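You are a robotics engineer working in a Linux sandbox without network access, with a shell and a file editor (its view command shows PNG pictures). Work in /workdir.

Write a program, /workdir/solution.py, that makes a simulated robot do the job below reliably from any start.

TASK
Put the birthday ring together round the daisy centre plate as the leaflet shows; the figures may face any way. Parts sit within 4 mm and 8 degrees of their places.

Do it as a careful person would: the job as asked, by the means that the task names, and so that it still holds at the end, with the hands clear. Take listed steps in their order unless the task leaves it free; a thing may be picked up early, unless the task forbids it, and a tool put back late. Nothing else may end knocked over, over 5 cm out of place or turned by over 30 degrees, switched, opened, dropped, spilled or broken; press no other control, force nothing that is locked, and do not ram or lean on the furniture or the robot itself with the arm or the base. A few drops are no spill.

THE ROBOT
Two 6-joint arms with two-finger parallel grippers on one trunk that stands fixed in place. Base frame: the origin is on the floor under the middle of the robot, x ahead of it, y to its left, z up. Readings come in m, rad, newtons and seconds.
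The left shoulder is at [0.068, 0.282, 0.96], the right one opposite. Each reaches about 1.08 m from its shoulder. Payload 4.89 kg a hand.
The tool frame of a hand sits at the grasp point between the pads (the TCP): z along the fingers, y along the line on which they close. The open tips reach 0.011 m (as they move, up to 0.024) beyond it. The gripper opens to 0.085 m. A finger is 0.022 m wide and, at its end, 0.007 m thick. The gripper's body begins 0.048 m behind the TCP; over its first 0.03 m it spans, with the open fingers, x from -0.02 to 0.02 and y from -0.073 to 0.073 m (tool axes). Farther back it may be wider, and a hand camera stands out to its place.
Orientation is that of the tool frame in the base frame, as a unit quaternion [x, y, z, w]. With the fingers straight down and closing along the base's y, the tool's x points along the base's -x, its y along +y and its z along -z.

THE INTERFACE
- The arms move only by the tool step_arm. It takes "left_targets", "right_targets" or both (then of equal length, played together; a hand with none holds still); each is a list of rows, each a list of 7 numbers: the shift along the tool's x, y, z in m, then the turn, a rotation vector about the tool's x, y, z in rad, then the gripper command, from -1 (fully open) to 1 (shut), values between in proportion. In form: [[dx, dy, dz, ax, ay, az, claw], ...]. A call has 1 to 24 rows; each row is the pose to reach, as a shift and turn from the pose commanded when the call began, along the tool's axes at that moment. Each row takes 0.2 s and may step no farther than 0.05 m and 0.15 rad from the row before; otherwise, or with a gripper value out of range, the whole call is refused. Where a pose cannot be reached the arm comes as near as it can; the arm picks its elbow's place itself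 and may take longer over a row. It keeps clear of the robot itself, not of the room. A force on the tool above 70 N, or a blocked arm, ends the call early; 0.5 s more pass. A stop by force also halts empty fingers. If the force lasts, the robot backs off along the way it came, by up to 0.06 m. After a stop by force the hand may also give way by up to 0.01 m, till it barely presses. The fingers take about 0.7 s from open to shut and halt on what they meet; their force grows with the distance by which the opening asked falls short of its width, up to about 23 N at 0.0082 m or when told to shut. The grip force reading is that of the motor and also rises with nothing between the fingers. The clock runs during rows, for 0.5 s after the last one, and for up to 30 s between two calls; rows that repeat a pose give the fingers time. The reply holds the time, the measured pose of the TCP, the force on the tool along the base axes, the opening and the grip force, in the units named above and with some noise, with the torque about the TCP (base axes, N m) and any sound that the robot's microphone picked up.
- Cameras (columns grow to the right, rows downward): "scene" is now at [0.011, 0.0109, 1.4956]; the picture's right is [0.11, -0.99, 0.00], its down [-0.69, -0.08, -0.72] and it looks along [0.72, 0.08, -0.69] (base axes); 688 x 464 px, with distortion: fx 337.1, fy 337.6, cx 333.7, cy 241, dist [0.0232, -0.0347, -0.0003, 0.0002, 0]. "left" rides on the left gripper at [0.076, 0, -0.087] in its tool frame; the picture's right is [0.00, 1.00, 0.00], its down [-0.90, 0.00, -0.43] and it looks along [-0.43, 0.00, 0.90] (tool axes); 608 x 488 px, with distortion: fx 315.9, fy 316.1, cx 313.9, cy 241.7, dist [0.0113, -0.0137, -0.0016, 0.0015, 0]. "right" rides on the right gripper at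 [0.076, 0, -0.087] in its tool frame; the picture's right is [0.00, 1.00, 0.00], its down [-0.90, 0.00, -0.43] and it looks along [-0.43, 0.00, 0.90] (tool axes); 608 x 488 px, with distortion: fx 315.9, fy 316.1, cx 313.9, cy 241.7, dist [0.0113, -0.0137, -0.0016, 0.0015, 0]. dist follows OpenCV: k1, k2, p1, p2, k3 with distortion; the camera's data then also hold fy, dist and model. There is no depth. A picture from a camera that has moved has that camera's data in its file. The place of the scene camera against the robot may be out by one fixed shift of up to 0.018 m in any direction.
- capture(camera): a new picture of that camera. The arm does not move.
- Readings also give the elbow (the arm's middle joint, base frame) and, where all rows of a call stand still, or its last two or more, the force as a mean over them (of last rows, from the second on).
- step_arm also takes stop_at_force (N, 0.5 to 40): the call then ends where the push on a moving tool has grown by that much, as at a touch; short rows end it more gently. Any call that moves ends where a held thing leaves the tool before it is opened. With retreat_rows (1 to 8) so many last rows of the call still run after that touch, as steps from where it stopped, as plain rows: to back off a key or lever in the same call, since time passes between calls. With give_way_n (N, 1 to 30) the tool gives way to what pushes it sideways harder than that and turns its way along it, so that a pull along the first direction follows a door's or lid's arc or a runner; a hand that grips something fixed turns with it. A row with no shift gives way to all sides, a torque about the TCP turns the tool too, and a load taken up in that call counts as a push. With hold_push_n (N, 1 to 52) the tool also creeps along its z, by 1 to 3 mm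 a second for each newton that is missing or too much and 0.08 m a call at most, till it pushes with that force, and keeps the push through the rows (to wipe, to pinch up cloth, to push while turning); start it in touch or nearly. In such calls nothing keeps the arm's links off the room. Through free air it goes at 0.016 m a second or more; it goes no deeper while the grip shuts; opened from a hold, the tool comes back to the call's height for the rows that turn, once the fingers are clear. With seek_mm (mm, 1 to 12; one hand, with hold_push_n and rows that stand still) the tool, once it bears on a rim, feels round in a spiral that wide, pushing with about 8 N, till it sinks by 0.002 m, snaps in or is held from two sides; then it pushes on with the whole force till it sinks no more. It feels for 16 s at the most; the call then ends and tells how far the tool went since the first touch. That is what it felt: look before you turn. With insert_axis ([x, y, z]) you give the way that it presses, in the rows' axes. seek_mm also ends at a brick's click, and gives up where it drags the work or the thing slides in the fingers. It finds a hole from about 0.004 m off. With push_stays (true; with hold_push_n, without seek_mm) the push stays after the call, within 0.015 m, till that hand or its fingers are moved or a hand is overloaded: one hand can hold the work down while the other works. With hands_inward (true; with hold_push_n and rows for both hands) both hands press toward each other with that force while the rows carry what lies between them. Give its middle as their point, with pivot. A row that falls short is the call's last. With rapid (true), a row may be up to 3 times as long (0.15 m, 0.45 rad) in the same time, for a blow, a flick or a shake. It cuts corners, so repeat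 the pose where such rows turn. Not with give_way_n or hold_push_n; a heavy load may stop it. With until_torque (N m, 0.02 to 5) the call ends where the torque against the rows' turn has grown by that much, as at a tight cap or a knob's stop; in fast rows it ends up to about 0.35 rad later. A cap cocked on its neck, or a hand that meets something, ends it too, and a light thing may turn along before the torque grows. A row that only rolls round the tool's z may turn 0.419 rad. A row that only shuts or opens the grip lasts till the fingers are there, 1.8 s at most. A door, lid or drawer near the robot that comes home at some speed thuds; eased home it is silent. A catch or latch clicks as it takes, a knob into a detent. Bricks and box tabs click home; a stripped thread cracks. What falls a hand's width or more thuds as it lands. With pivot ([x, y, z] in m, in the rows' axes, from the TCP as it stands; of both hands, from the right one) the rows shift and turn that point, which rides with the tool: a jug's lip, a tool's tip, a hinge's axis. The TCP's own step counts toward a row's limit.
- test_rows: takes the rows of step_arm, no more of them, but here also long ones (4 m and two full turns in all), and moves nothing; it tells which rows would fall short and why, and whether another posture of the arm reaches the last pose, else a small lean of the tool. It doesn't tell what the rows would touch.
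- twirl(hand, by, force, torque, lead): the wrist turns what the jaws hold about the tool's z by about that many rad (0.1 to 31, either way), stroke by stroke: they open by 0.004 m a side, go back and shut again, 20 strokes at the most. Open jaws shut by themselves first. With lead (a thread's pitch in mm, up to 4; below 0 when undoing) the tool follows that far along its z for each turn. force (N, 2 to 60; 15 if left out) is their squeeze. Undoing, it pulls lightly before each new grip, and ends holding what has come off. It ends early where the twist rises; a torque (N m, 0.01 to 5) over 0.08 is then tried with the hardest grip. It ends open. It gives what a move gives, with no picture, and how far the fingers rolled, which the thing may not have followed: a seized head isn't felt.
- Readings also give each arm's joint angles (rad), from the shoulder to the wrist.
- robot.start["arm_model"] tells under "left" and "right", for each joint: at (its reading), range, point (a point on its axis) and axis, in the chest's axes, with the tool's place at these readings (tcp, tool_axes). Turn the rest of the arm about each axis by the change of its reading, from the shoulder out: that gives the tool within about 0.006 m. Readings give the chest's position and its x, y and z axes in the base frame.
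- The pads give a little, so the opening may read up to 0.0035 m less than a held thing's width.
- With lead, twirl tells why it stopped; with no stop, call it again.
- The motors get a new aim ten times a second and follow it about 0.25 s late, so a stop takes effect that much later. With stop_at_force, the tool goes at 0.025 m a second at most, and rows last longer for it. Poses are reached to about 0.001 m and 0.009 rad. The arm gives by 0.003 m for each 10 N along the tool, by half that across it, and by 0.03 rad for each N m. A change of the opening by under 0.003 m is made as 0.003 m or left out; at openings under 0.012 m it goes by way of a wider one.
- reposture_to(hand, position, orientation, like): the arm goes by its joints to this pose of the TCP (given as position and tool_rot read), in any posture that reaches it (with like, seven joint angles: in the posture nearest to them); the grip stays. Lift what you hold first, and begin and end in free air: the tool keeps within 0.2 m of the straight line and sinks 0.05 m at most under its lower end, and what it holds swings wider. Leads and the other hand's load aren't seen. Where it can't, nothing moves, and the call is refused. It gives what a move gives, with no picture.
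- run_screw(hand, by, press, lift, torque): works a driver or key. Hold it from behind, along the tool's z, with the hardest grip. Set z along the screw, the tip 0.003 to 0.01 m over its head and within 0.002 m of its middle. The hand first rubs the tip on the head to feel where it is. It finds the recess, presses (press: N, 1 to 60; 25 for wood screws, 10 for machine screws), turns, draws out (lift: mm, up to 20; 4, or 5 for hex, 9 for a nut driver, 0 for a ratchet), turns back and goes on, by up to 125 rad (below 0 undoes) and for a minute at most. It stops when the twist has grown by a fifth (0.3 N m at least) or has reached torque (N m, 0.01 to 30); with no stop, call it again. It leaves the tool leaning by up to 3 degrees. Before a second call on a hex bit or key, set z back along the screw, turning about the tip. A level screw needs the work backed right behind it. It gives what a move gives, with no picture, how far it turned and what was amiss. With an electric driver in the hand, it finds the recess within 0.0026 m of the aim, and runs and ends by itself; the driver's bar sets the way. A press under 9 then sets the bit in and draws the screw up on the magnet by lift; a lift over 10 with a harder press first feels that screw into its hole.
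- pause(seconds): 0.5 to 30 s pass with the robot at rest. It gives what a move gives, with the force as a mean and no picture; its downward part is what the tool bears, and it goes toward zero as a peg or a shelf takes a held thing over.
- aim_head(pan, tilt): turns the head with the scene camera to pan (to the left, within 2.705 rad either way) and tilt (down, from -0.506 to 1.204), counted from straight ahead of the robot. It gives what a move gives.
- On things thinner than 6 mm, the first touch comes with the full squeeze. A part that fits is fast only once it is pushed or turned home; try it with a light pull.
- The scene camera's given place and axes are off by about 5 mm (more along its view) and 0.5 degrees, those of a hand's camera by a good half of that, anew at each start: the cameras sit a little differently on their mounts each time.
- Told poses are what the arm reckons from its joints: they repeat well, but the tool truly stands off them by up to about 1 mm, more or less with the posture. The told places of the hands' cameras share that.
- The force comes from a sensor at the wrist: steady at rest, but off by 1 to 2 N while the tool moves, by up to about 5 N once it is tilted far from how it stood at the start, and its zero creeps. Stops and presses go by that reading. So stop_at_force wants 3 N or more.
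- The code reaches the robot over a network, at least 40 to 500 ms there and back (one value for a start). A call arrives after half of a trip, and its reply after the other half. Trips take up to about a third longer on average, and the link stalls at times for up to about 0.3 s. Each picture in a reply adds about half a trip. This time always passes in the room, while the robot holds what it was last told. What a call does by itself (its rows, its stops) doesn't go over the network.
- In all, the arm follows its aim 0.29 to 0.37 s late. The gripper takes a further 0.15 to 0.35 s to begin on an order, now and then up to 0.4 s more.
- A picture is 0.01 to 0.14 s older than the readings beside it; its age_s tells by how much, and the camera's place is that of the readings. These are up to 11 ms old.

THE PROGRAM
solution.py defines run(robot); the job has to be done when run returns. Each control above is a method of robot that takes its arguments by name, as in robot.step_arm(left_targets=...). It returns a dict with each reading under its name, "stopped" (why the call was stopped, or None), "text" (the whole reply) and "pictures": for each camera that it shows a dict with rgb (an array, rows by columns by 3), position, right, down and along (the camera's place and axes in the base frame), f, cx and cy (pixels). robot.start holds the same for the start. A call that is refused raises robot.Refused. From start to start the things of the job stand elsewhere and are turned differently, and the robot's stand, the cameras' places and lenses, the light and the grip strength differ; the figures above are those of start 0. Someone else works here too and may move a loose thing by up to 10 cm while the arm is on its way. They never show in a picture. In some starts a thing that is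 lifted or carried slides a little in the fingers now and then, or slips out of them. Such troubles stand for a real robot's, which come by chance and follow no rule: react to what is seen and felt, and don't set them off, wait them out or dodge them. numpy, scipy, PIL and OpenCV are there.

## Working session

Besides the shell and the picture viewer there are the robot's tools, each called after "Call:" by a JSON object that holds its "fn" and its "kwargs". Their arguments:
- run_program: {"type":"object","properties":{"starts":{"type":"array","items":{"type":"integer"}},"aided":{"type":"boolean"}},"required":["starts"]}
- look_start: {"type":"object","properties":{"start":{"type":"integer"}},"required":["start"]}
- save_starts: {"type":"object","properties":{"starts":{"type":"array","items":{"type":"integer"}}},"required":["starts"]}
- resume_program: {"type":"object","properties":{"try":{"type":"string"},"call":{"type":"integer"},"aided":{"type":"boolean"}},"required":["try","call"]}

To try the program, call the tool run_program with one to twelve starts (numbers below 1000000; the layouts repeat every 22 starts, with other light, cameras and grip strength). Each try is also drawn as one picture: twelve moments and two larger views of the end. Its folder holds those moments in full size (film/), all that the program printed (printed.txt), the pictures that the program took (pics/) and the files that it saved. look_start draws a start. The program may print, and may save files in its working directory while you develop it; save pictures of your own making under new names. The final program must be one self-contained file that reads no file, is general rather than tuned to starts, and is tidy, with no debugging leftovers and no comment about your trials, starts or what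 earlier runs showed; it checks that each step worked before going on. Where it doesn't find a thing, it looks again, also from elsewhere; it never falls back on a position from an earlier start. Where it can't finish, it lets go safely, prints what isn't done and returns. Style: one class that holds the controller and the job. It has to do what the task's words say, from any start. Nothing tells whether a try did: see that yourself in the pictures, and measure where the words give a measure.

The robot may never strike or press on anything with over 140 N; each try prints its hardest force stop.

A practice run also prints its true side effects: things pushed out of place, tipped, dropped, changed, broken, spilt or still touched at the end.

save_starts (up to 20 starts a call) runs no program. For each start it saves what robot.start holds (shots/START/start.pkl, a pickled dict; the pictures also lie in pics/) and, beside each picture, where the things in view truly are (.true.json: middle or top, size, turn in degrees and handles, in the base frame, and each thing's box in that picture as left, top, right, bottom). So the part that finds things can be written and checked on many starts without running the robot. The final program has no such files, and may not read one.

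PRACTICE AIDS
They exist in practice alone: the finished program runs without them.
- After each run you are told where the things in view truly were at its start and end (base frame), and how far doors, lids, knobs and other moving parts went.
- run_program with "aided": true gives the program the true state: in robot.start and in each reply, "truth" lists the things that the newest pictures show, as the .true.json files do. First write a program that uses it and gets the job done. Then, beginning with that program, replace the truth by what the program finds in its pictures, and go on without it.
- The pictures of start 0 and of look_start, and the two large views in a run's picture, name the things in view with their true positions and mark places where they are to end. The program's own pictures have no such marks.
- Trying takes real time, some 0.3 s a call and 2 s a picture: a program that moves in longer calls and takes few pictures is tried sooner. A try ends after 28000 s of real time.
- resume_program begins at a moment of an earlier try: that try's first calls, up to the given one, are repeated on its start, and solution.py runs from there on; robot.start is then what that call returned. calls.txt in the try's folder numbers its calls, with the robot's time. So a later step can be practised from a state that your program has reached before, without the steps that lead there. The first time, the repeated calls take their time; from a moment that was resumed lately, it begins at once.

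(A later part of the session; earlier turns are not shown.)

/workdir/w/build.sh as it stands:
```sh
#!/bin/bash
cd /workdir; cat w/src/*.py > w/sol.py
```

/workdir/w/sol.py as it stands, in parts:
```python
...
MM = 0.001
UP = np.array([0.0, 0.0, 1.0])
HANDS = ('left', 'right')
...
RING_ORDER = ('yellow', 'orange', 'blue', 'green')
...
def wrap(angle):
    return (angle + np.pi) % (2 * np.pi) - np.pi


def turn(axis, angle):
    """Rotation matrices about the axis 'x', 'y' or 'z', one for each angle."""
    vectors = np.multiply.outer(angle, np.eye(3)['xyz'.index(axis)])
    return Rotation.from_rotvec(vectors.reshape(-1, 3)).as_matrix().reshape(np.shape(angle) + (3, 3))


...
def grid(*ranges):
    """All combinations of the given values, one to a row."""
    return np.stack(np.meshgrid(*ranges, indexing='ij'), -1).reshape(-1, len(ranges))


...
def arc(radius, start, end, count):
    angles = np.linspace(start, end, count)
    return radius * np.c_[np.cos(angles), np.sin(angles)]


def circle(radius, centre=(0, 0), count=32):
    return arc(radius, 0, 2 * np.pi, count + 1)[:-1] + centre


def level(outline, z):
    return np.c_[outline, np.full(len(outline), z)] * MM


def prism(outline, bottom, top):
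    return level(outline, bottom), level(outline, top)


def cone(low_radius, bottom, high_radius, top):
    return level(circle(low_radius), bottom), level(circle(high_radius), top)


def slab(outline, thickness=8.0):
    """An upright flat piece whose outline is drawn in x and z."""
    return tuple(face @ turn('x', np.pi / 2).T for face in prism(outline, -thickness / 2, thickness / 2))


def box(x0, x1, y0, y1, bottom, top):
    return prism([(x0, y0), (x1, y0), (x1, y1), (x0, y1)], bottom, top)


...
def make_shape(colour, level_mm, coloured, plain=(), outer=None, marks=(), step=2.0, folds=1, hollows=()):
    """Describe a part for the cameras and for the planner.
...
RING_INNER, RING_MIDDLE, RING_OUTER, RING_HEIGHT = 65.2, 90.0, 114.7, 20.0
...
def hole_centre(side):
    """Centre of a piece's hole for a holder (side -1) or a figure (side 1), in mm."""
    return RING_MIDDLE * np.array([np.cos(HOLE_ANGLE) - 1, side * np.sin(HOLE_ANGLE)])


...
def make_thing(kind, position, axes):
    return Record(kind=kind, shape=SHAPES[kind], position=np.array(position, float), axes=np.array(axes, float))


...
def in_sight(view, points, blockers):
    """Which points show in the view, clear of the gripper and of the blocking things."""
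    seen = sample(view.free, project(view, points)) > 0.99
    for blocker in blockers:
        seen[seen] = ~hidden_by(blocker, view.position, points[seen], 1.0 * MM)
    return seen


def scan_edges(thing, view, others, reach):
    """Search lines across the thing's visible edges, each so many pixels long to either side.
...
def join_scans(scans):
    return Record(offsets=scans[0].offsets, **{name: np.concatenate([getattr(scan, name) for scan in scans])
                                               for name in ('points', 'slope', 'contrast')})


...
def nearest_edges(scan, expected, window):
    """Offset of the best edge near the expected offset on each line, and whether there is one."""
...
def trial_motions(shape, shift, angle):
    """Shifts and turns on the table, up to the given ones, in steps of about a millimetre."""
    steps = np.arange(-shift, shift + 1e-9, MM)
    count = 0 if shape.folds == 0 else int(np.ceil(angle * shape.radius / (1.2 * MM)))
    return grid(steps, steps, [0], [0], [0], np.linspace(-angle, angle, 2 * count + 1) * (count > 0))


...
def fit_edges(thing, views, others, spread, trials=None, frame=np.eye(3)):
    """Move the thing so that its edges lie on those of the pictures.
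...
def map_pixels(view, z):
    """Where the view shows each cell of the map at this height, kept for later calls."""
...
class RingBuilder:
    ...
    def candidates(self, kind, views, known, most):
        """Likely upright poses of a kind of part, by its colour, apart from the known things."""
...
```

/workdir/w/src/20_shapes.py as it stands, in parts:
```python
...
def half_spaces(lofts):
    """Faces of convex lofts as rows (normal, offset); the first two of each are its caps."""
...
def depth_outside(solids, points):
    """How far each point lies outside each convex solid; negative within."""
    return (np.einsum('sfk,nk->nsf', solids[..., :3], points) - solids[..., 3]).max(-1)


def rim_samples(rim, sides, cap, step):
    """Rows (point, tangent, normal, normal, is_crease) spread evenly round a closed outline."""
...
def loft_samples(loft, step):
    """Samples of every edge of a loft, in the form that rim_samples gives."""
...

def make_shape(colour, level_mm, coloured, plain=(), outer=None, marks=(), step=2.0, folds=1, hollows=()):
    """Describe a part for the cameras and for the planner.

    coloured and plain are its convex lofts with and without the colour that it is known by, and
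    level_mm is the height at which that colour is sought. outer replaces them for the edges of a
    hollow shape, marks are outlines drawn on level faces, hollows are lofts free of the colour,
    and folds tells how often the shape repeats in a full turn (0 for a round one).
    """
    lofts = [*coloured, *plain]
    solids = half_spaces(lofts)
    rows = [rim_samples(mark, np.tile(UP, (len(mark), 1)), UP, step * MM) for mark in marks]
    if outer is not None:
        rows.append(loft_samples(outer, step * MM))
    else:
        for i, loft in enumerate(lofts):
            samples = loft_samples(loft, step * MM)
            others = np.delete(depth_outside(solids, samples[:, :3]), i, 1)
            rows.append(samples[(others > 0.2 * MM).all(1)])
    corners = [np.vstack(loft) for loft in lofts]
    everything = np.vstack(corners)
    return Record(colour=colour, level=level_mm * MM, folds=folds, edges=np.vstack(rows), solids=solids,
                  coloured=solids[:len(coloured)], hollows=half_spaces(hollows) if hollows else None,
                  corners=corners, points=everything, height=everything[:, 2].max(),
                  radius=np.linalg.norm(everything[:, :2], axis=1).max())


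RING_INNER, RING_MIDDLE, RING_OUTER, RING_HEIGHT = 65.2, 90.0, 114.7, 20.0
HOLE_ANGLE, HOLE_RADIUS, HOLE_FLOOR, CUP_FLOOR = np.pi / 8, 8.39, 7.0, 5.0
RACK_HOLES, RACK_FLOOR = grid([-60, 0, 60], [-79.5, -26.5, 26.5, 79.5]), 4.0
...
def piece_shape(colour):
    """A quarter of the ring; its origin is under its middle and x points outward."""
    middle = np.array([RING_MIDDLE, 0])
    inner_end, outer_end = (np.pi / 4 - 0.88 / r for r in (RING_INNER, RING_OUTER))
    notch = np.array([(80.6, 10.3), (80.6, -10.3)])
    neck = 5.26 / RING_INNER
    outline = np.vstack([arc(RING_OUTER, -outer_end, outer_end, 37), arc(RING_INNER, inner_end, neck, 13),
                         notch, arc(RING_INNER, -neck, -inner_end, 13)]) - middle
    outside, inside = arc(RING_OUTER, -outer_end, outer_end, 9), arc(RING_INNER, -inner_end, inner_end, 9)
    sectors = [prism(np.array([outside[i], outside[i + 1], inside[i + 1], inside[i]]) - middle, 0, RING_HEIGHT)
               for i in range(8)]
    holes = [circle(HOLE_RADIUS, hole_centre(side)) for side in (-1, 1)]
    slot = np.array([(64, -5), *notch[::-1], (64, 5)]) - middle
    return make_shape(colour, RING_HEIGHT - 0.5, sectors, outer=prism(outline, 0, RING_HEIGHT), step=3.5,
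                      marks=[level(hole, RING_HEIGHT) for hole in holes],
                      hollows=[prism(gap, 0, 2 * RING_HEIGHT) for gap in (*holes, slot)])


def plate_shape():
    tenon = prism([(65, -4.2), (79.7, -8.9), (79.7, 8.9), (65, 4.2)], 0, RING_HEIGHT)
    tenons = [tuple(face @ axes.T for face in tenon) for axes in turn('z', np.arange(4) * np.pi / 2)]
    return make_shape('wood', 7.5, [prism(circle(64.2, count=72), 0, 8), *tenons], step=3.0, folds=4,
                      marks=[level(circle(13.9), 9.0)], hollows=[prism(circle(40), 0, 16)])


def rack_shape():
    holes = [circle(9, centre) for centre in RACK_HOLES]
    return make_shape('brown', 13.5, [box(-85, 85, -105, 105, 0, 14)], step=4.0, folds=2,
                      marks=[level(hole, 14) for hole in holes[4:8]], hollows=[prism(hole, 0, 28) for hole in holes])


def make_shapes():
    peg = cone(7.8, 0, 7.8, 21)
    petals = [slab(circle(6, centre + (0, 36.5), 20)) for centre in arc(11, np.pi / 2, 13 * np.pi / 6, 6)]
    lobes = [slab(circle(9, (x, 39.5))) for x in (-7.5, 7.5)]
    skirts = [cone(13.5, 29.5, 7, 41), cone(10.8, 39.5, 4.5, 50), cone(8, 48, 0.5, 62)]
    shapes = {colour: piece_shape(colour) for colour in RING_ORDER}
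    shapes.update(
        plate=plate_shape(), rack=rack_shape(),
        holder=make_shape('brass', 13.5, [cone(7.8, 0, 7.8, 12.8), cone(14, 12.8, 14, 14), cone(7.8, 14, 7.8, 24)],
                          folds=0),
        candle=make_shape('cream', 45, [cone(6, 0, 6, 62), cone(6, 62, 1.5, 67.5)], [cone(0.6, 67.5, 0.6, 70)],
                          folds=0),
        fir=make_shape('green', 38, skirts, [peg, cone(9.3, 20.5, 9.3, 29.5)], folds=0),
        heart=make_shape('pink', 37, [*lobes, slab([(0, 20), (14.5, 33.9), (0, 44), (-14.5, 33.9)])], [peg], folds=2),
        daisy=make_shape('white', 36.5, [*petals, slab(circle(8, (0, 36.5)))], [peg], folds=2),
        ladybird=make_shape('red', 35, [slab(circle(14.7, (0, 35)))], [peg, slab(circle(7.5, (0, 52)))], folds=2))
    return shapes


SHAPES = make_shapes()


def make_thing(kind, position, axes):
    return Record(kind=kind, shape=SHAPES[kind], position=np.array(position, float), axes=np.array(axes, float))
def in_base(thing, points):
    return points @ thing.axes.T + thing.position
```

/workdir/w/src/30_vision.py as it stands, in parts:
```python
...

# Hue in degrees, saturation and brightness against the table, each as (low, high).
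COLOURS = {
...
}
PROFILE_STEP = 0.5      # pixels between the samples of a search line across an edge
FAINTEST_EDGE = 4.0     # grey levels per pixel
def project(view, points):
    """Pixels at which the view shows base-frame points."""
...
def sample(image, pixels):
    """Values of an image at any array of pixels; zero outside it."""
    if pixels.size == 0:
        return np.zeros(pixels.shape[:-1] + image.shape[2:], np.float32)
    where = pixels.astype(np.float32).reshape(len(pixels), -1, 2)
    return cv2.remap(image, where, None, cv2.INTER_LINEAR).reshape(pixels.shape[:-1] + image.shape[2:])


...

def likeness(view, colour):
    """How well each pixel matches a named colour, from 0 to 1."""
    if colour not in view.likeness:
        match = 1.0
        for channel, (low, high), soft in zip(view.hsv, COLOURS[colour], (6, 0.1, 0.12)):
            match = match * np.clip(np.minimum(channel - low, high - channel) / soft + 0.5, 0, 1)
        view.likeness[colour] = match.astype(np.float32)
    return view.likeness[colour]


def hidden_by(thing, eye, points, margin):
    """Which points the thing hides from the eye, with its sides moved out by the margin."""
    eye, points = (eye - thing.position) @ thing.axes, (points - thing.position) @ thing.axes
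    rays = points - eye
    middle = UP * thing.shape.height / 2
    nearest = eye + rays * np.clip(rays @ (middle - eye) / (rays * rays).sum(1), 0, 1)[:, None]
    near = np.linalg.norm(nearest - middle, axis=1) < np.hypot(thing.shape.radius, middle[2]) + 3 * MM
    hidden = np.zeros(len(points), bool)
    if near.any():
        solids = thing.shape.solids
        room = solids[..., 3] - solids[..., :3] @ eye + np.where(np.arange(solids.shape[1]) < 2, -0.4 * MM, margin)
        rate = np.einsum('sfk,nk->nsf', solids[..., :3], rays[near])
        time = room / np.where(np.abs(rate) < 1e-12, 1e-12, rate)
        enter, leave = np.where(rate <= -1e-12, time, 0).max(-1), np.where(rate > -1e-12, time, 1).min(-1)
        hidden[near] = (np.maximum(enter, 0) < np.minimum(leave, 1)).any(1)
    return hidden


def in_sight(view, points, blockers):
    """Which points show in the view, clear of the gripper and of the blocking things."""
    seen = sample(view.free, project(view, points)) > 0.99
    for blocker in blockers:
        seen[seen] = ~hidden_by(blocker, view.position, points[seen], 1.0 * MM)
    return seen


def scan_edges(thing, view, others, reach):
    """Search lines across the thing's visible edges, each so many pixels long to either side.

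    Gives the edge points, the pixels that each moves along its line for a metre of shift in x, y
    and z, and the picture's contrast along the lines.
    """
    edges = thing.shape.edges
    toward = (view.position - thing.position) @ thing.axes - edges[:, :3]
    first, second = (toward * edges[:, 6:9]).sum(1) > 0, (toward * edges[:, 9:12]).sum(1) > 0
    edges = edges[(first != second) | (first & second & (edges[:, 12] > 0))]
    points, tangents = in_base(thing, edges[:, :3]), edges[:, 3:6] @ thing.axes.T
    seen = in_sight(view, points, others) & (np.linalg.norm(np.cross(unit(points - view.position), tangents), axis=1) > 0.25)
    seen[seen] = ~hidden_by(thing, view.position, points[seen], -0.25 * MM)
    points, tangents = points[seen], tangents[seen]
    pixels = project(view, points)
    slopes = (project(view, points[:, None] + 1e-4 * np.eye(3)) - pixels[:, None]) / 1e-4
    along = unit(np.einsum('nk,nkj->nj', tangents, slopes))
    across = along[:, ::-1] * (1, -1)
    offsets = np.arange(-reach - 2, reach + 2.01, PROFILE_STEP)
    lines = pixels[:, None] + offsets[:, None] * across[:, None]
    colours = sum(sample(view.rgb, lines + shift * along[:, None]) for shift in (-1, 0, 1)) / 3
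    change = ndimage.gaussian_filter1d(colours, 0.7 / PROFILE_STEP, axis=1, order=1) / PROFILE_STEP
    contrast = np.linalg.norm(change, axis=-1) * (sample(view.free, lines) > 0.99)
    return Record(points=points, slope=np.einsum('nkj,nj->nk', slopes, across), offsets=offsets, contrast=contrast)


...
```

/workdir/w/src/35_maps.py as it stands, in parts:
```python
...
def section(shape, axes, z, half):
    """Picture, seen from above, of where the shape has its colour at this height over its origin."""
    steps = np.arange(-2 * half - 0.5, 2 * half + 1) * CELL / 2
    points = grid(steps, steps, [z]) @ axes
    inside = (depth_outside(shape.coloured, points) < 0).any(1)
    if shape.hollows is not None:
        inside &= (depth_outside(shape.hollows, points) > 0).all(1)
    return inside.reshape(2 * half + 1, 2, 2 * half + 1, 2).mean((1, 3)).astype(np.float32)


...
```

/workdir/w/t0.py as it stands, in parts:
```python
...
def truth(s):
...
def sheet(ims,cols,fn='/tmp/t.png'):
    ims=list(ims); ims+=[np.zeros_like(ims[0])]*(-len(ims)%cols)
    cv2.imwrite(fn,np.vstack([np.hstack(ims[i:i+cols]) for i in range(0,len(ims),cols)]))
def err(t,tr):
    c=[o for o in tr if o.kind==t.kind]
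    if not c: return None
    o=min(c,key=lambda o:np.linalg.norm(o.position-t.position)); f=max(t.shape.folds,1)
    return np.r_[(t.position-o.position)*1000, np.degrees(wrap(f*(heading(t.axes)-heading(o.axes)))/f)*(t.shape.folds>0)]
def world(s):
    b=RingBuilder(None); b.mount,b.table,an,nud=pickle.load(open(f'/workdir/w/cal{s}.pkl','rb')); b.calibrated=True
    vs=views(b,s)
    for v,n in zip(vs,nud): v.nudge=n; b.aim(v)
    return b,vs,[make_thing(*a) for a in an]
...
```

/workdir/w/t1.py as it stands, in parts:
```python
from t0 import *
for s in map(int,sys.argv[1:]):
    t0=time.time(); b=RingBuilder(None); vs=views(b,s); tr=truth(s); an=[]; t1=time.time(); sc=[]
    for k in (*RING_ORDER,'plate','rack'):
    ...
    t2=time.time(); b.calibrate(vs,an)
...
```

View /tmp/t.png

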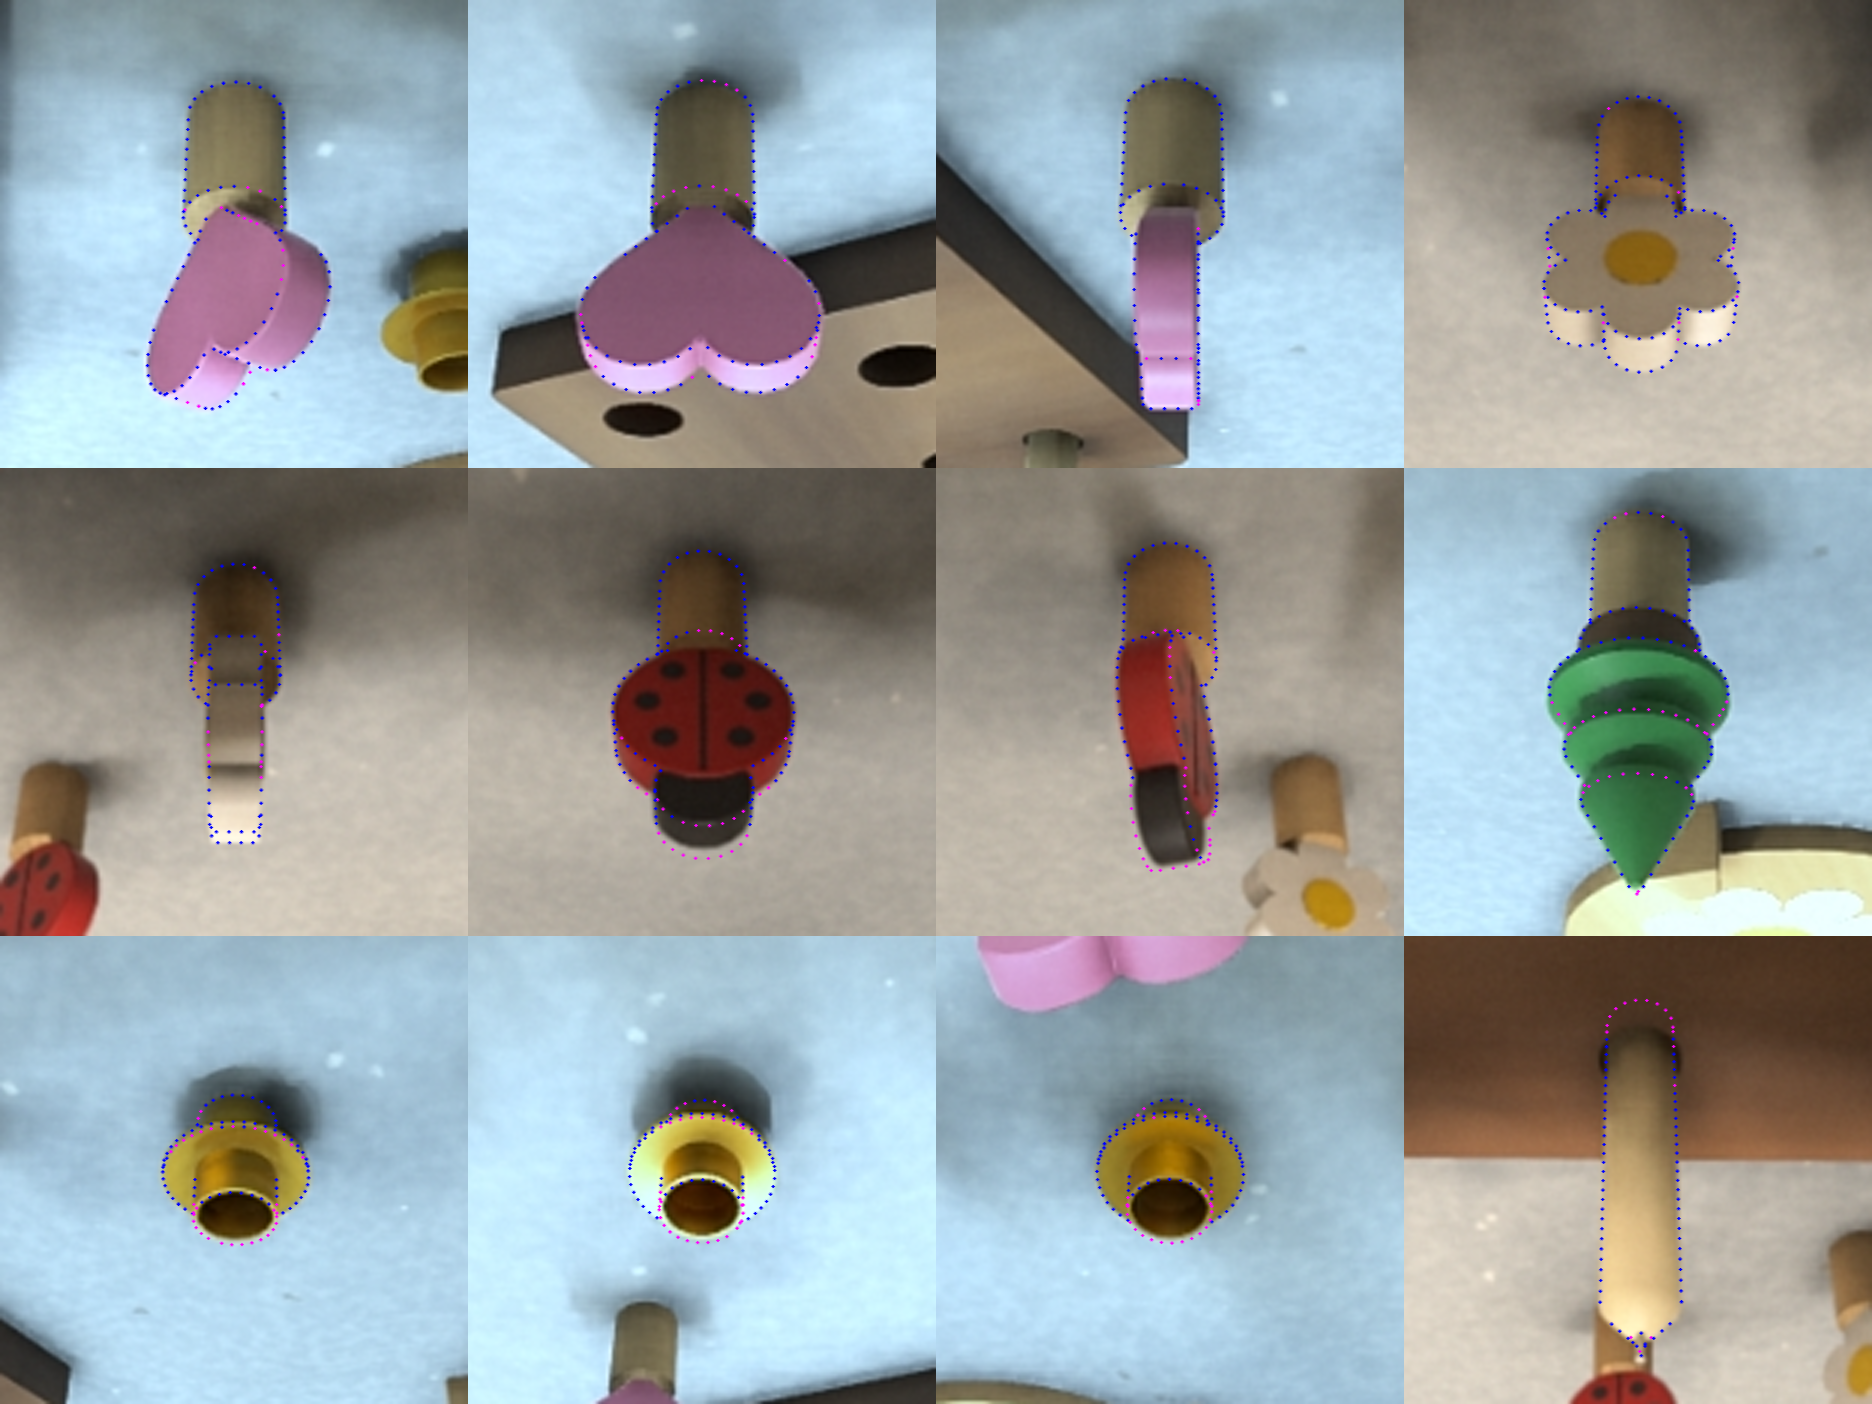

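```bash
cd /workdir/w; cat > t4.py <<'E'
from t0 import *
import glob,sol
def flower(c,r):
    a=np.linspace(0,2*np.pi,128,endpoint=False); d=wrap(8*a)/8
    return (c*np.cos(d)+np.sqrt(np.maximum(r*r-(c*np.sin(d))**2,0)))[:,None]*np.c_[np.cos(a),np.sin(a)]
def plate(R=64.2,h=8,t0=65,t1=79.7,w0=4.2,w1=8.9,th=20,cr=13.9,cz=9,pc=30,pr=11.5,pz=8.3):
    tenon = prism([(t0, -w0), (t1, -w1), (t1, w1), (t0, w0)], 0, th)
    tenons = [tuple(face @ axes.T for face in tenon) for axes in turn('z', np.arange(4) * np.pi / 2)]
    return make_shape('wood', 7.5, [prism(circle(R, count=72), 0, h), *tenons], step=3.0, folds=4,marks=[level(circle(cr), cz),level(flower(pc,pr),pz)])
def rack(a=85,b=105,h=14,p=53,r=9):
    return make_shape('brown', 13.5, [box(-a,a,-b,b,0,h)], step=4.0, folds=2,marks=[level(circle(r,(0,p*k)), h) for k in(-1.5,-.5,.5,1.5)])
def piece(Ri=65.2,Ro=114.7,H=20,hr=8.39,ins=.88,n1=80.6,w1=10.3,w0=5.26):
    middle = np.array([RING_MIDDLE, 0]); ie,oe=(np.pi/4-ins/r for r in (Ri,Ro)); neck=w0/Ri
    outline = np.vstack([arc(Ro,-oe,oe,37), arc(Ri,ie,neck,13),[(n1,w1),(n1,-w1)], arc(Ri,-neck,-ie,13)]) - middle
    o,i_=arc(Ro,-oe,oe,9),arc(Ri,-ie,ie,9)
    sec=[prism(np.array([o[i],o[i+1],i_[i+1],i_[i]])-middle,0,H) for i in range(8)]
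    return make_shape('x',19,sec,outer=prism(outline,0,H),step=3.5,marks=[level(circle(hr,hole_centre(s)),H) for s in(-1,1)])
def holder(pr=7.8,f0=12.8,f1=14,fr=14,cr=7.8,H=24,ir=6.7):
    return make_shape('x',13,[cone(pr,0,pr,f0),cone(fr,f0,fr,f1),cone(cr,f1,cr,H)],folds=0,marks=[level(circle(ir),H)])
def candle(r=6,h=62,r2=1.5,h2=67.5):
    return make_shape('x',13,[cone(r,0,r,h),cone(r,h,r2,h2)],folds=0)
def fir(pr=7.8,tr=9.3,t0=20.5,r1=13.5,z1=29.5,q1=7,r2=10.8,z2=39.5,q2=4.5,r3=8,z3=48,H=62):
    return make_shape('x',13,[cone(r1,z1,q1,z2+1.5),cone(r2,z2,q2,z3+2),cone(r3,z3,.5,H),cone(pr,0,pr,t0+.5),cone(tr,t0,tr,z1)],folds=0)
def heart(pr=7.8,ph=21,lx=7.5,lz=39.5,lr=9,b=20,tx=14.5,tz=33.9,T=8):
    return make_shape('x',13,[*[slab(circle(lr,(x,lz)),T) for x in(-lx,lx)],slab([(0,b),(tx,tz),(0,44),(-tx,tz)],T),cone(pr,0,pr,ph)],folds=2)
def daisy(pr=7.8,ph=21,cz=36.5,c=11,r=6,T=8):
    return make_shape('x',13,[*[slab(circle(r,k+(0,cz),20),T) for k in arc(c,np.pi/2,13*np.pi/6,6)],slab(circle(8,(0,cz)),T),cone(pr,0,pr,ph)],folds=2)
def ladybird(pr=7.8,ph=21,r=14.7,cz=35,hr=7.2,hz=50,T=8.5):
    return make_shape('x',13,[slab(circle(r,(0,cz)),T),slab(circle(hr,(0,hz)),T),cone(pr,0,pr,ph)],folds=2)
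import inspect
def run(name,fn,starts):
    inst=[]
    for s in starts:
        b,vs,an=world(s); tr=[t for t in truth(s) if t.shape.radius<.02]
        if not any(t.kind=='fir' for t in tr): tr.append(b.candidates('fir',vs,[],1)[0][1])
        for t in tr: t.position[2]+=b.table-0.74
        for v in vs: v.hsv=None; v.likeness={}; v.map_pixels={}
        al=an+tr
        for t in al:
            if t.kind==name or (name=='piece' and t.kind in RING_ORDER):
                ot=[o for o in al if o is not t and np.linalg.norm(o.position-t.position)<.16]
                for h in HANDS:
                    w=[v for v in vs if v.hand==h and np.linalg.norm(v.position-t.position)<.41 and in_sight(v,t.position[None]+UP*.02,[])[0]]
                    if len(w)>=3: inst.append((make_thing(t.kind,t.position,t.axes),w,ot))
    inst=inst[:14]
    P={k:v.default for k,v in inspect.signature(fn).parameters.items()}
    def score(P,refit=False):
        sh=fn(**P); a=n=0
        for t,w,ot in inst:
            t.shape=sh
            if refit: fit_edges(t,w,ot,[.002,.002,0,0,0,.1],trial_motions(sh,.002,.02))
            sc=join_scans([scan_edges(t,v,ot,2) for v in w]); o,f=nearest_edges(sc,0,1.8); a+=(f*np.exp(-(o/.7)**2)).sum(); n+=len(o)
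        return a/n
    for it,d in enumerate((.6,.4,.25)):
        s0=score(P,True)
        for k in P:
            y=[score({**P,k:P[k]+e}) for e in(-d,d)]; den=y[0]+y[1]-2*s0
            e=np.clip(d*.5*(y[0]-y[1])/den,-2*d,2*d) if den<0 else 1.5*d*np.sign(y[1]-y[0])
            s1=score({**P,k:P[k]+e})
            if s1>s0: P[k]=round(float(P[k]+e),2); s0=s1
    print(name,len(inst),'%.3f'%s0,P,flush=True)
for n in sys.argv[1:]: run(n,globals()[n],range(14) if n in('fir','heart','daisy','ladybird') else range(4,11))
E
export OMP_NUM_THREADS=1; (python t4.py piece rack holder candle heart >/tmp/o1 2>&1 & python t4.py plate fir daisy ladybird >/tmp/o2 2>&1; wait); cat /tmp/o1 /tmp/o2
```

```text
piece 13 0.850 {'Ri': 65.25, 'Ro': 114.7, 'H': 19.89, 'hr': 8.29, 'ins': 0.87, 'n1': 80.54, 'w1': 10.27, 'w0': 5.26}
rack 7 0.766 {'a': 85.13, 'b': 105.04, 'h': 14.33, 'p': 53.02, 'r': 8.97}
holder 14 0.744 {'pr': 6.32, 'f0': 13.16, 'f1': 14.02, 'fr': 14.09, 'cr': 6.62, 'H': 23.52, 'ir': 6.62}
candle 14 0.753 {'r': 6.01, 'h': 63.24, 'r2': 0.17, 'h2': 67.53}
heart 9 0.712 {'pr': 7.69, 'ph': 20.92, 'lx': 7.62, 'lz': 38.64, 'lr': 8.88, 'b': 19.83, 'tx': 15.29, 'tz': 33.9, 'T': 7.6}
plate 6 0.781 {'R': 64.13, 'h': 8, 't0': 64.83, 't1': 79.53, 'w0': 4.36, 'w1': 8.84, 'th': 19.68, 'cr': 13.78, 'cz': 8.74, 'pc': 31.04, 'pr': 11.36, 'pz': 8.81}
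fir 5 0.593 {'pr': 7.72, 'tr': 9.09, 't0': 20.33, 'r1': 13.47, 'z1': 31.17, 'q1': 7, 'r2': 10.56, 'z2': 40.7, 'q2': 4.74, 'r3': 8.34, 'z3': 46.56, 'H': 61.2}
daisy 9 0.637 {'pr': 7.77, 'ph': 21.22, 'cz': 35.73, 'c': 10.71, 'r': 6.1, 'T': 8.22}
ladybird 9 0.648 {'pr': 7.62, 'ph': 21.35, 'r': 14.4, 'cz': 35.98, 'hr': 7.59, 'hz': 51.1, 'T': 7.27}
```

```bash
cd /workdir/w; python - <<'E'
import re
f='src/20_shapes.py'; s=open(f).read()
a=s.index('def make_shape('); b=s.index('RING_INNER, RING_MIDDLE')
s=s[:a]+'''def make_shape(patches, level_mm, plain=(), outer=None, marks=(), hollows=(), step=2.0, folds=1):
    """Describe a part for the cameras and for the planner.

    patches gives its convex lofts by colour; it is sought by the first colour at the height
    level_mm. plain are lofts of no telling colour and hollows are free of the colours. outer stands
    in for the lofts' edges, marks are outlines on level faces, and folds tells how often the shape
    repeats in a full turn (0 for a round one).
    """
    lofts = [loft for patch in patches.values() for loft in patch] + list(plain)
    solids = half_spaces(lofts)
    rows = [rim_samples(mark, np.tile(UP, (len(mark), 1)), UP, step * MM) for mark in marks]
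    if outer is not None:
        rows.append(loft_samples(outer, step * MM))
    else:
        for i, loft in enumerate(lofts):
            samples = loft_samples(loft, step * MM)
            others = np.delete(depth_outside(solids, samples[:, :3]), i, 1)
            rows.append(samples[(others > 0.2 * MM).all(1)])
    corners = [np.vstack(loft) for loft in lofts]
    points = np.vstack(corners)
    shape = Record(level=level_mm * MM, folds=folds, edges=np.vstack(rows), solids=solids, corners=corners,
                   points=points, height=points[:, 2].max(), radius=np.linalg.norm(points[:, :2], axis=1).max(),
                   colour=next(iter(patches)), hollows=half_spaces(hollows) if hollows else None, patches={})
    across = np.arange(-shape.radius, shape.radius, max(shape.radius / 10, 2 * MM))
    probes = grid(across, across, np.arange(shape.level % (3 * MM), shape.height, 3 * MM))
    for colour, patch in patches.items():
        rest = [loft for loft in lofts if not any(loft is own for own in patch)]
        own = Record(solids=half_spaces(patch), rest=half_spaces(rest) if rest else None)
        inside = probes[within(shape, own.solids, probes, 0.4 * MM)]
        own.probes = inside[np.linspace(0, len(inside) - 1, 80).astype(int)]
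        shape.patches[colour] = own
    return shape


def within(shape, solids, points, depth):
    """Which points lie so deep in the shape's given solids and outside its hollows."""
    inside = (depth_outside(solids, points) < -depth).any(1)
    return inside if shape.hollows is None else inside & (depth_outside(shape.hollows, points) > depth).all(1)


'''+s[b:]
s=s.replace('''make_shape(colour, RING_HEIGHT - 0.5, sectors, outer=prism(outline, 0, RING_HEIGHT), step=3.5,''','''make_shape({colour: sectors}, RING_HEIGHT - 0.5, outer=prism(outline, 0, RING_HEIGHT), step=3.5,''')
s=s.replace('np.pi / 8, 8.39,','np.pi / 8, 8.35,')
a=s.index('def plate_shape'); b=s.index('SHAPES = make_shapes()')
s=s[:a]+'''def plate_shape():
    tenon = prism([(64.9, -4.3), (79.6, -8.9), (79.6, 8.9), (64.9, 4.3)], 0, RING_HEIGHT)
    tenons = [tuple(face @ axes.T for face in tenon) for axes in turn('z', np.arange(4) * np.pi / 2)]
    off_petal = wrap(np.arange(128) * np.pi / 8) / 8
    petals = 31 * np.cos(off_petal) + np.sqrt(np.maximum(11.4 ** 2 - (31 * np.sin(off_petal)) ** 2, 0))
    flower = circle(1, count=128) * petals[:, None]
    return make_shape({'wood': [prism(circle(64.2, count=72), 0, 8)]}, 7.5, tenons, step=3.0, folds=4,
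                      marks=[level(circle(13.8), 8.8), level(flower, 8.8)], hollows=[prism(circle(42), 0, 16)])


def rack_shape():
    holes = [circle(9, centre) for centre in RACK_HOLES]
    return make_shape({'brown': [box(-85, 85, -105, 105, 0, 14.2)]}, 13.5, step=4.0, folds=2,
                      marks=[level(hole, 14.2) for hole in holes[4:8]], hollows=[prism(hole, 0, 28) for hole in holes])


def make_shapes():
    peg = cone(7.8, 0, 7.8, 21)
    holder = [cone(14, 13, 14, 14), cone(7.8, 14, 7.8, 22.8), cone(7.8, 22.8, 6.6, 23.8)]
    skirts = [cone(13.5, 30.6, 7, 42), cone(10.7, 40.3, 4.7, 49.5), cone(8.1, 47.3, 0.5, 61.5)]
    heart = [slab(circle(9, (-7.6, 39))), slab(circle(9, (7.6, 39))), slab([(0, 20), (15, 33.9), (0, 43.5), (-15, 33.9)])]
    daisy = [slab(circle(6.1, centre + (0, 35.8), 20)) for centre in arc(10.8, np.pi / 2, 13 * np.pi / 6, 6)]
    shapes = {colour: piece_shape(colour) for colour in RING_ORDER}
    shapes.update(
        plate=plate_shape(), rack=rack_shape(),
        holder=make_shape({'brass': holder}, 13.5, [cone(7.8, 0, 7.8, 13)], folds=0),
        candle=make_shape({'cream': [cone(6, 0, 6, 62.7), cone(6, 62.7, 0.8, 67.5)]}, 45, folds=0),
        fir=make_shape({'green': skirts}, 36, [peg, cone(9.2, 20.4, 9.2, 30.6)], folds=0),
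        heart=make_shape({'pink': heart, 'beech': [peg]}, 37, folds=2),
        daisy=make_shape({'beech': [peg], 'pale': daisy}, 10, [slab(circle(8, (0, 35.8)))], folds=2),
        ladybird=make_shape({'red': [slab(circle(14.5, (0, 35.6)))], 'beech': [peg]}, 35,
                            [slab(circle(7.5, (0, 51)))], folds=2))
    return shapes


'''+s[b:]
open(f,'w').write(s)

f='src/30_vision.py'; s=open(f).read()
a=s.index('# Hue in degrees'); b=s.index('PROFILE_STEP =')
s=s[:a]+'''# Ranges of hue in degrees, of saturation and of brightness against the table; brass also glares.
ANY = (-999, 999)
COLOURS = {
    'yellow': [((38, 68), (0.42, 2), (0.7, 9))], 'orange': [((15, 34), (0.42, 2), (1.1, 9))],
    'blue': [((205, 240), (0.25, 2), (0.3, 9))], 'green': [((92, 150), (0.18, 2), (0.2, 9))],
    'pink': [((-50, -6), (0.15, 0.65), (0.45, 9))], 'red': [((-10, 13), (0.38, 2), (0.25, 9))],
    'brown': [((14, 29), (0.25, 0.6), (0.3, 1.15))], 'wood': [((28, 75), (0.1, 0.6), (0.8, 9))],
    'beech': [((22, 46), (0.3, 0.8), (0.25, 1.4))], 'cream': [((33, 70), (0.12, 0.45), (0.55, 9))],
    'pale': [(ANY, (-1, 0.33), (0.5, 9))], 'brass': [((28, 66), (0.5, 2), (0.25, 9)), (ANY, (-1, 0.5), (1.35, 9))],
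}
'''+s[b:]
a=s.index('def likeness'); b=s.index('def in_sight')
s=s[:a]+'''def likeness(view, colour):
    """How well each pixel matches a named colour, from 0 to 1."""
    if colour not in view.likeness:
        matches = [np.prod([np.clip(np.minimum(channel - low, high - channel) / soft + 0.5, 0, 1)
                            for channel, (low, high), soft in zip(view.hsv, ranges, (6, 0.1, 0.12))], 0)
                   for ranges in COLOURS[colour]]
        view.likeness[colour] = np.max(matches, 0).astype(np.float32)
    return view.likeness[colour]


def hidden_by(thing, solids, eye, points, margin):
    """Which points these solids of the thing hide from the eye, with their sides moved out by the margin."""
    eye, points = (eye - thing.position) @ thing.axes, (points - thing.position) @ thing.axes
    rays = points - eye
    middle = UP * thing.shape.height / 2
    nearest = eye + rays * np.clip(rays @ (middle - eye) / (rays * rays).sum(1), 0, 1)[:, None]
    near = np.linalg.norm(nearest - middle, axis=1) < np.hypot(thing.shape.radius, middle[2]) + 3 * MM
    hidden = np.zeros(len(points), bool)
    if near.any():
        room = solids[..., 3] - solids[..., :3] @ eye + np.where(np.arange(solids.shape[1]) < 2, -0.4 * MM, margin)
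        rate = np.einsum('sfk,nk->nsf', solids[..., :3], rays[near])
        time = room / np.where(np.abs(rate) < 1e-12, 1e-12, rate)
        enter, leave = np.where(rate <= -1e-12, time, 0).max(-1), np.where(rate > -1e-12, time, 1).min(-1)
        hidden[near] = (np.maximum(enter, 0) < np.minimum(leave, 1)).any(1)
    return hidden


'''+s[b:]
s=s.replace('hidden_by(blocker, view.position','hidden_by(blocker, blocker.shape.solids, view.position').replace('hidden_by(thing, view.position','hidden_by(thing, thing.shape.solids, view.position')
s=s.replace('def scan_edges(','''def colour_share(thing, views, others):
    """The share of the thing's worst matching patch that has its colour, and how many views' worth shows."""
    shares, shown = [], 0.0
    for colour, patch in thing.shape.patches.items():
        values, probes = [], in_base(thing, patch.probes)
        for view in views:
            seen = in_sight(view, probes, others)
            if patch.rest is not None:
                seen[seen] = ~hidden_by(thing, patch.rest, view.position, probes[seen], 0)
            values.extend(sample(likeness(view, colour), project(view, probes[seen])))
        shown = max(shown, len(values) / len(probes))
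        if len(values) >= len(probes) / 4:
            shares.append(np.mean(values))
    return min(shares, default=0.0), shown


def scan_edges(''')
open(f,'w').write(s)

f='src/35_maps.py'; s=open(f).read()
s=s.replace('''    points = grid(steps, steps, [z]) @ axes
    inside = (depth_outside(shape.coloured, points) < 0).any(1)
    if shape.hollows is not None:
        inside &= (depth_outside(shape.hollows, points) > 0).all(1)
''','''    inside = within(shape, shape.patches[shape.colour].solids, grid(steps, steps, [z]) @ axes, 0)
''')
open(f,'w').write(s)
E
./build.sh; time python -c "import sol"; export OMP_NUM_THREADS=1; (python t1.py 0 1 2 3 4 5 6 7 8 9 > /tmp/o1 & python t1.py 10 11 12 13 14 15 16 17 18 19 > /tmp/o2; wait); cat /tmp/o1 /tmp/o2 | grep -v nudge | sed 's/0\.\([0-9][0-9]\)\/0\./\1\//g' | cut -c1-110
cat > t5.py <<'E'
from t0 import *
for s in map(int,sys.argv[1:]):
    b,vs,an=world(s); tr=truth(s); known=list(an); t0=time.time(); rack=an[5]; out=[]
    for kind,n in (('candle',4),('holder',4),('fir',1),('heart',1),('ladybird',1),('daisy',1)):
        res=[]
        for sc,t in b.candidates(kind,vs,[],n+8):
            if any(o is not rack and (depth_outside(o.shape.solids,(t.position[None]+UP*.005-o.position)@o.axes)<.005).any() for o in known): continue
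            if (depth_outside(rack.shape.solids,(t.position[None]+UP*.005-rack.position)@rack.axes)<0).any(): t.position[2]+=.004
            near=sorted(vs,key=lambda v:np.linalg.norm(v.position-t.position)+9*(not in_sight(v,t.position[None]+UP*.02,[])[0]))[:4]
            best=None
            for a in (np.arange(4)*np.pi/4 if t.shape.folds else [0]):
                u=make_thing(kind,t.position,turn('z',a)); q,m=fit_edges(u,near,known,[.003,.003,.0005,0,0,.2],trial_motions(u.shape,.005,.4))
                if best is None or q>best[0]: best=(q,m,u)
            q,m,u=best; c,sh=colour_share(u,near,known); res.append((q,c,sc,u,m))
        res.sort(key=lambda r:-r[0]*r[1])
        known+=[r[3] for r in res[:n]]
        es=[err(r[3],tr) for r in res[:n]]; e=np.abs([x for x in es if x is not None] or [[0]*4]).max(0)
        out.append(kind[:4]+' '+' '.join('%d/%d/%d'%(r[0]*100,r[1]*100,r[2]*100) for r in res[n-1:n+1])+' e%.1f,%.0f'%(e[:2].max(),e[3]))
    print(s,'%.0fs'%(time.time()-t0),' | '.join(out),flush=True)
E
(python t5.py 0 1 2 3 4 5 6 7 8 9 > /tmp/o1 2>&1 & python t5.py 10 11 12 13 14 15 16 17 18 19 > /tmp/o2 2>&1; wait); cat /tmp/o1 /tmp/o2
```

```text
0 t 0.3 3.4 1.2 55/34 55/32 55/31 58/32 53/36 69/32 z 0.7393 q [0.96 0.96 0.95 0.94 0.9  0.84] err [-0.59 -0.1
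1 t 0.2 2.9 1.2 67/35 75/36 65/38 61/38 65/32 67/32 z 0.7404 q [0.9  0.95 0.95 0.95 0.88 0.83] err [-0.2  -0.3
2 t 0.2 3.2 1.1 66/35 76/34 64/36 66/37 67/31 72/32 z 0.7392 q [0.98 0.97 0.93 0.97 0.62 0.87] err [ 0.11  0. 
3 t 0.2 2.7 1.2 62/34 76/35 65/38 64/38 67/34 65/30 z 0.7401 q [0.91 0.97 0.96 0.92 0.53 0.9 ] err [-0.17 -0.7
4 t 0.2 3.1 1.2 66/35 76/35 63/36 65/38 70/32 68/31 z 0.7399 q [0.97 0.98 0.91 0.93 0.45 0.88] err [ 0.6   0.1
5 t 0.3 3.0 1.3 63/32 69/34 66/37 61/38 61/33 69/32 z 0.7399 q [0.94 0.96 0.94 0.96 0.91 0.9 ] err [-0.13 -1.0
6 t 0.2 2.9 1.2 66/37 73/34 68/37 64/39 71/34 70/31 z 0.7396 q [0.97 0.98 0.97 0.94 0.91 0.85] err [ 0.51  0.1
7 t 0.2 2.9 1.3 65/36 74/34 63/38 67/38 64/35 67/31 z 0.7406 q [0.93 0.95 0.93 0.92 0.88 0.89] err [ 0.32 -0.8
8 t 0.2 3.2 1.2 54/33 64/31 63/34 59/37 58/29 61/29 z 0.7400 q [0.96 0.98 0.97 0.95 0.93 0.9 ] err [-0.37  0.5
9 t 0.2 2.9 1.1 60/34 74/38 60/41 65/35 66/31 71/31 z 0.7401 q [0.98 0.98 0.95 0.94 0.63 0.85] err [ 0.16 -0.0
10 t 0.3 3.3 1.1 54/37 68/36 58/40 53/38 66/37 67/31 z 0.7403 q [0.98 0.97 0.96 0.97 0.48 0.88] err [-0.27 -0.
11 t 0.2 2.8 1.3 63/35 77/35 65/37 66/39 70/36 68/31 z 0.7389 q [0.94 0.96 0.94 0.96 0.9  0.85] err [ 0.04 -0.
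12 t 0.2 3.3 1.2 68/36 78/36 69/38 66/39 72/34 66/30 z 0.7398 q [0.94 0.96 0.97 0.94 0.63 0.88] err [-0.71  0.
13 t 0.2 2.7 1.2 64/37 72/34 64/36 60/39 68/37 67/31 z 0.7402 q [0.92 0.97 0.93 0.96 0.64 0.88] err [-0.27 -0.
14 t 0.3 2.9 1.1 63/35 64/32 63/33 62/34 62/31 70/32 z 0.7394 q [0.97 0.96 0.97 0.95 0.9  0.85] err [ 0.15 -0.
15 t 0.2 3.1 1.2 61/36 53/31 63/40 54/40 69/36 67/30 z 0.7406 q [0.95 0.98 0.94 0.96 0.91 0.87] err [-0.65  0.
16 t 0.2 3.0 1.4 67/34 77/34 68/35 66/37 69/33 71/32 z 0.7382 q [0.96 0.96 0.95 0.95 0.9  0.81] err [-0.38 -0.
17 t 0.3 3.0 1.2 62/36 78/34 60/35 65/39 64/33 64/29 z 0.7395 q [0.93 0.97 0.93 0.96 0.45 0.95] err [ 0.62  0.
18 t 0.3 3.0 1.2 65/35 78/37 64/38 63/40 61/32 67/31 z 0.7390 q [0.96 0.93 0.95 0.93 0.91 0.91] err [ 0.52  0.
19 t 0.3 2.9 1.1 61/34 70/35 64/36 58/38 68/34 63/30 z 0.7393 q [0.95 0.96 0.93 0.97 0.88 0.87] err [-0.04  0.
0 3s cand 89/91/67 54/65/48 e0.8,0 | hold 61/60/69 37/98/49 e0.9,0 | fir 78/100/64 46/69/50 e0.0,0 | hear 83/79/62 29/15/23 e0.6,0 | lady 79/77/58 35/38/31 e0.6,1 | dais 36/63/50 28/82/57 e376.0,28
1 3s cand 82/87/64 72/95/54 e1.0,0 | hold 88/66/60 42/92/44 e1.1,0 | fir 73/99/63 36/65/51 e0.0,0 | hear 89/79/65 39/21/24 e0.9,1 | lady 77/78/59 47/41/31 e1.1,1 | dais 49/65/52 35/74/59 e393.4,76
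2 3s cand 88/84/65 88/84/64 e794.8,0 | hold 85/70/67 67/83/46 e0.8,0 | fir 81/99/61 44/67/47 e0.0,0 | hear 88/74/55 34/18/19 e0.5,0 | lady 90/87/59 54/76/32 e0.3,2 | dais 80/89/59 37/79/59 e0.1,0
3 3s cand 85/88/65 56/87/55 e0.8,0 | hold 82/73/61 60/75/44 e1.2,0 | fir 76/100/63 46/51/56 e0.0,0 | hear 93/80/60 29/25/20 e0.4,0 | lady 78/78/55 24/26/16 e0.8,0 | dais 80/85/51 49/58/56 e0.9,0
4 3s cand 79/91/67 49/60/48 e0.6,0 | hold 84/58/52 36/93/52 e0.9,0 | fir 66/99/65 26/58/43 e0.0,0 | hear 75/84/68 29/47/17 e0.7,0 | lady 80/88/60 29/44/28 e1.6,0 | dais 73/71/50 29/75/51 e1.1,1
5 3s cand 72/81/65 47/82/46 e0.9,0 | hold 50/84/53 66/64/62 e432.7,0 | fir 75/99/64 37/68/51 e0.0,0 | hear 77/80/58 34/27/34 e1.2,1 | lady 83/62/54 49/28/20 e0.7,0 | dais 71/97/49 78/83/71 e482.5,54
6 3s cand 83/89/67 46/94/47 e0.5,0 | hold 91/59/55 88/59/61 e274.8,0 | fir 89/99/54 49/64/55 e0.0,0 | hear 90/78/61 34/24/15 e0.6,1 | lady 84/63/49 38/10/16 e0.4,0 | dais 86/89/62 43/60/54 e0.7,0
7 3s cand 89/85/65 43/99/51 e0.6,0 | hold 87/61/62 38/96/45 e0.9,0 | fir 77/100/63 76/100/42 e0.0,0 | hear 86/64/68 41/15/39 e1.3,0 | lady 78/89/59 31/46/32 e1.1,0 | dais 78/86/62 71/84/51 e1.0,1
8 3s cand 90/75/60 45/72/47 e0.7,0 | hold 91/61/58 63/77/45 e178.5,0 | fir 80/99/61 59/99/48 e0.0,0 | hear 91/72/63 36/17/17 e0.4,1 | lady 86/83/61 39/43/23 e0.5,1 | dais 32/82/55 44/37/57 e326.9,22
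9 3s cand 90/85/65 64/60/52 e0.3,0 | hold 86/63/66 69/75/43 e0.7,0 | fir 87/99/60 87/99/46 e0.0,0 | hear 89/72/65 46/12/37 e0.5,1 | lady 77/86/61 38/43/31 e0.3,1 | dais 79/93/56 44/60/56 e0.5,0
10 3s cand 80/83/63 47/90/54 e0.6,0 | hold 85/67/69 51/89/44 e0.9,0 | fir 76/99/65 40/59/59 e0.0,0 | hear 92/75/64 36/38/21 e0.5,1 | lady 77/78/55 43/46/25 e0.1,0 | dais 47/50/54 28/84/59 e429.8,41
11 3s cand 84/89/66 59/13/56 e0.3,0 | hold 85/72/64 42/97/45 e0.8,0 | fir 87/99/60 51/58/59 e0.0,0 | hear 94/67/66 30/29/18 e0.5,0 | lady 87/87/58 34/5/28 e0.7,1 | dais 61/82/53 29/71/60 e486.6,22
12 3s cand 82/80/63 44/64/50 e1.0,0 | hold 85/66/63 36/95/52 e0.9,0 | fir 78/99/63 37/54/49 e0.0,0 | hear 87/78/64 36/57/20 e0.5,0 | lady 84/82/60 33/27/17 e0.9,0 | dais 31/87/56 31/77/53 e274.4,22
13 3s cand 85/76/60 72/81/64 e802.1,0 | hold 87/55/56 33/95/45 e1.0,0 | fir 92/99/50 91/99/57 e0.0,0 | hear 94/78/65 28/50/28 e1.0,0 | lady 78/89/63 24/46/29 e0.4,0 | dais 30/68/57 48/40/53 e509.4,6
14 3s cand 86/85/65 55/37/49 e0.4,0 | hold 89/55/65 36/95/45 e1.1,0 | fir 88/99/61 87/99/54 e0.0,0 | hear 82/80/60 34/29/16 e0.6,0 | lady 77/78/64 34/40/29 e0.6,1 | dais 82/88/66 33/60/59 e0.4,0
15 3s cand 88/87/63 55/88/54 e0.5,0 | hold 86/74/68 26/96/48 e1.0,0 | fir 74/99/64 26/98/41 e0.0,0 | hear 93/83/64 34/34/33 e0.4,0 | lady 81/80/66 42/56/34 e0.2,1 | dais 33/86/60 63/25/51 e287.2,18
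16 3s cand 80/82/66 46/99/46 e1.3,0 | hold 87/68/69 39/90/52 e1.3,0 | fir 85/100/44 85/99/63 e0.0,0 | hear 92/84/59 33/24/25 e0.9,1 | lady 81/73/51 38/3/27 e0.8,0 | dais 74/91/53 61/57/49 e1.1,0
17 3s cand 88/88/65 44/38/53 e1.1,0 | hold 85/70/69 62/82/43 e0.9,0 | fir 85/100/61 47/71/48 e0.0,0 | hear 91/78/61 37/26/32 e0.8,1 | lady 89/84/56 32/47/28 e0.5,1 | dais 84/84/51 40/62/54 e1.4,0
18 3s cand 77/80/64 55/39/51 e0.8,0 | hold 90/55/53 33/94/45 e2.0,0 | fir 81/99/61 38/68/46 e0.0,0 | hear 91/67/66 39/1/35 e0.7,0 | lady 77/82/60 40/34/25 e1.7,0 | dais 75/86/58 44/90/54 e1.2,0
19 3s cand 80/78/65 44/99/51 e0.6,0 | hold 54/72/46 36/97/46 e362.4,0 | fir 79/100/63 49/57/47 e0.0,0 | hear 88/72/70 37/22/36 e0.3,0 | lady 72/74/57 35/8/33 e0.7,1 | dais 80/90/58 53/88/54 e0.6,0
real	0m0.360s
user	0m0.469s
sys	0m0.037s
```

```bash
cd /workdir/w; sed -i "s/return make_shape({'wood': \[prism(circle(64.2, count=72), 0, 8)\]}, 7.5, tenons, step=3.0, folds=4,/return make_shape({'wood': [prism(circle(64.2, count=72), 0, 8), *tenons]}, 7.5, step=3.0, folds=4,/" src/20_shapes.py; ./build.sh
cat > t6.py <<'E'
from t0 import *
import warnings; warnings.simplefilter('ignore')
ims=[];im2=[]
for s in map(int,sys.argv[1:]):
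    b,vs,an=world(s); L=[];cnt=0
    for v in vs:
        px=map_pixels(v,b.table); ok=sample(v.free,px)>.99; c=sample(v.rgb,px); c[~ok]=np.nan; L.append(c); cnt=cnt+ok
    m=np.nan_to_num(np.nanmedian(L,0))[::-1,::-1,::-1].astype(np.uint8).copy(); cv2.putText(m,str(s),(5,25),0,.9,(0,0,255),2); ims.append(m)
    im2.append(cv2.applyColorMap((cnt[::-1,::-1]*30).clip(0,255).astype(np.uint8),cv2.COLORMAP_JET))
sheet(ims+im2[:1],3)
E
python t6.py 0 2 5 8 10 12 15 19
```

```text
(no output)
```

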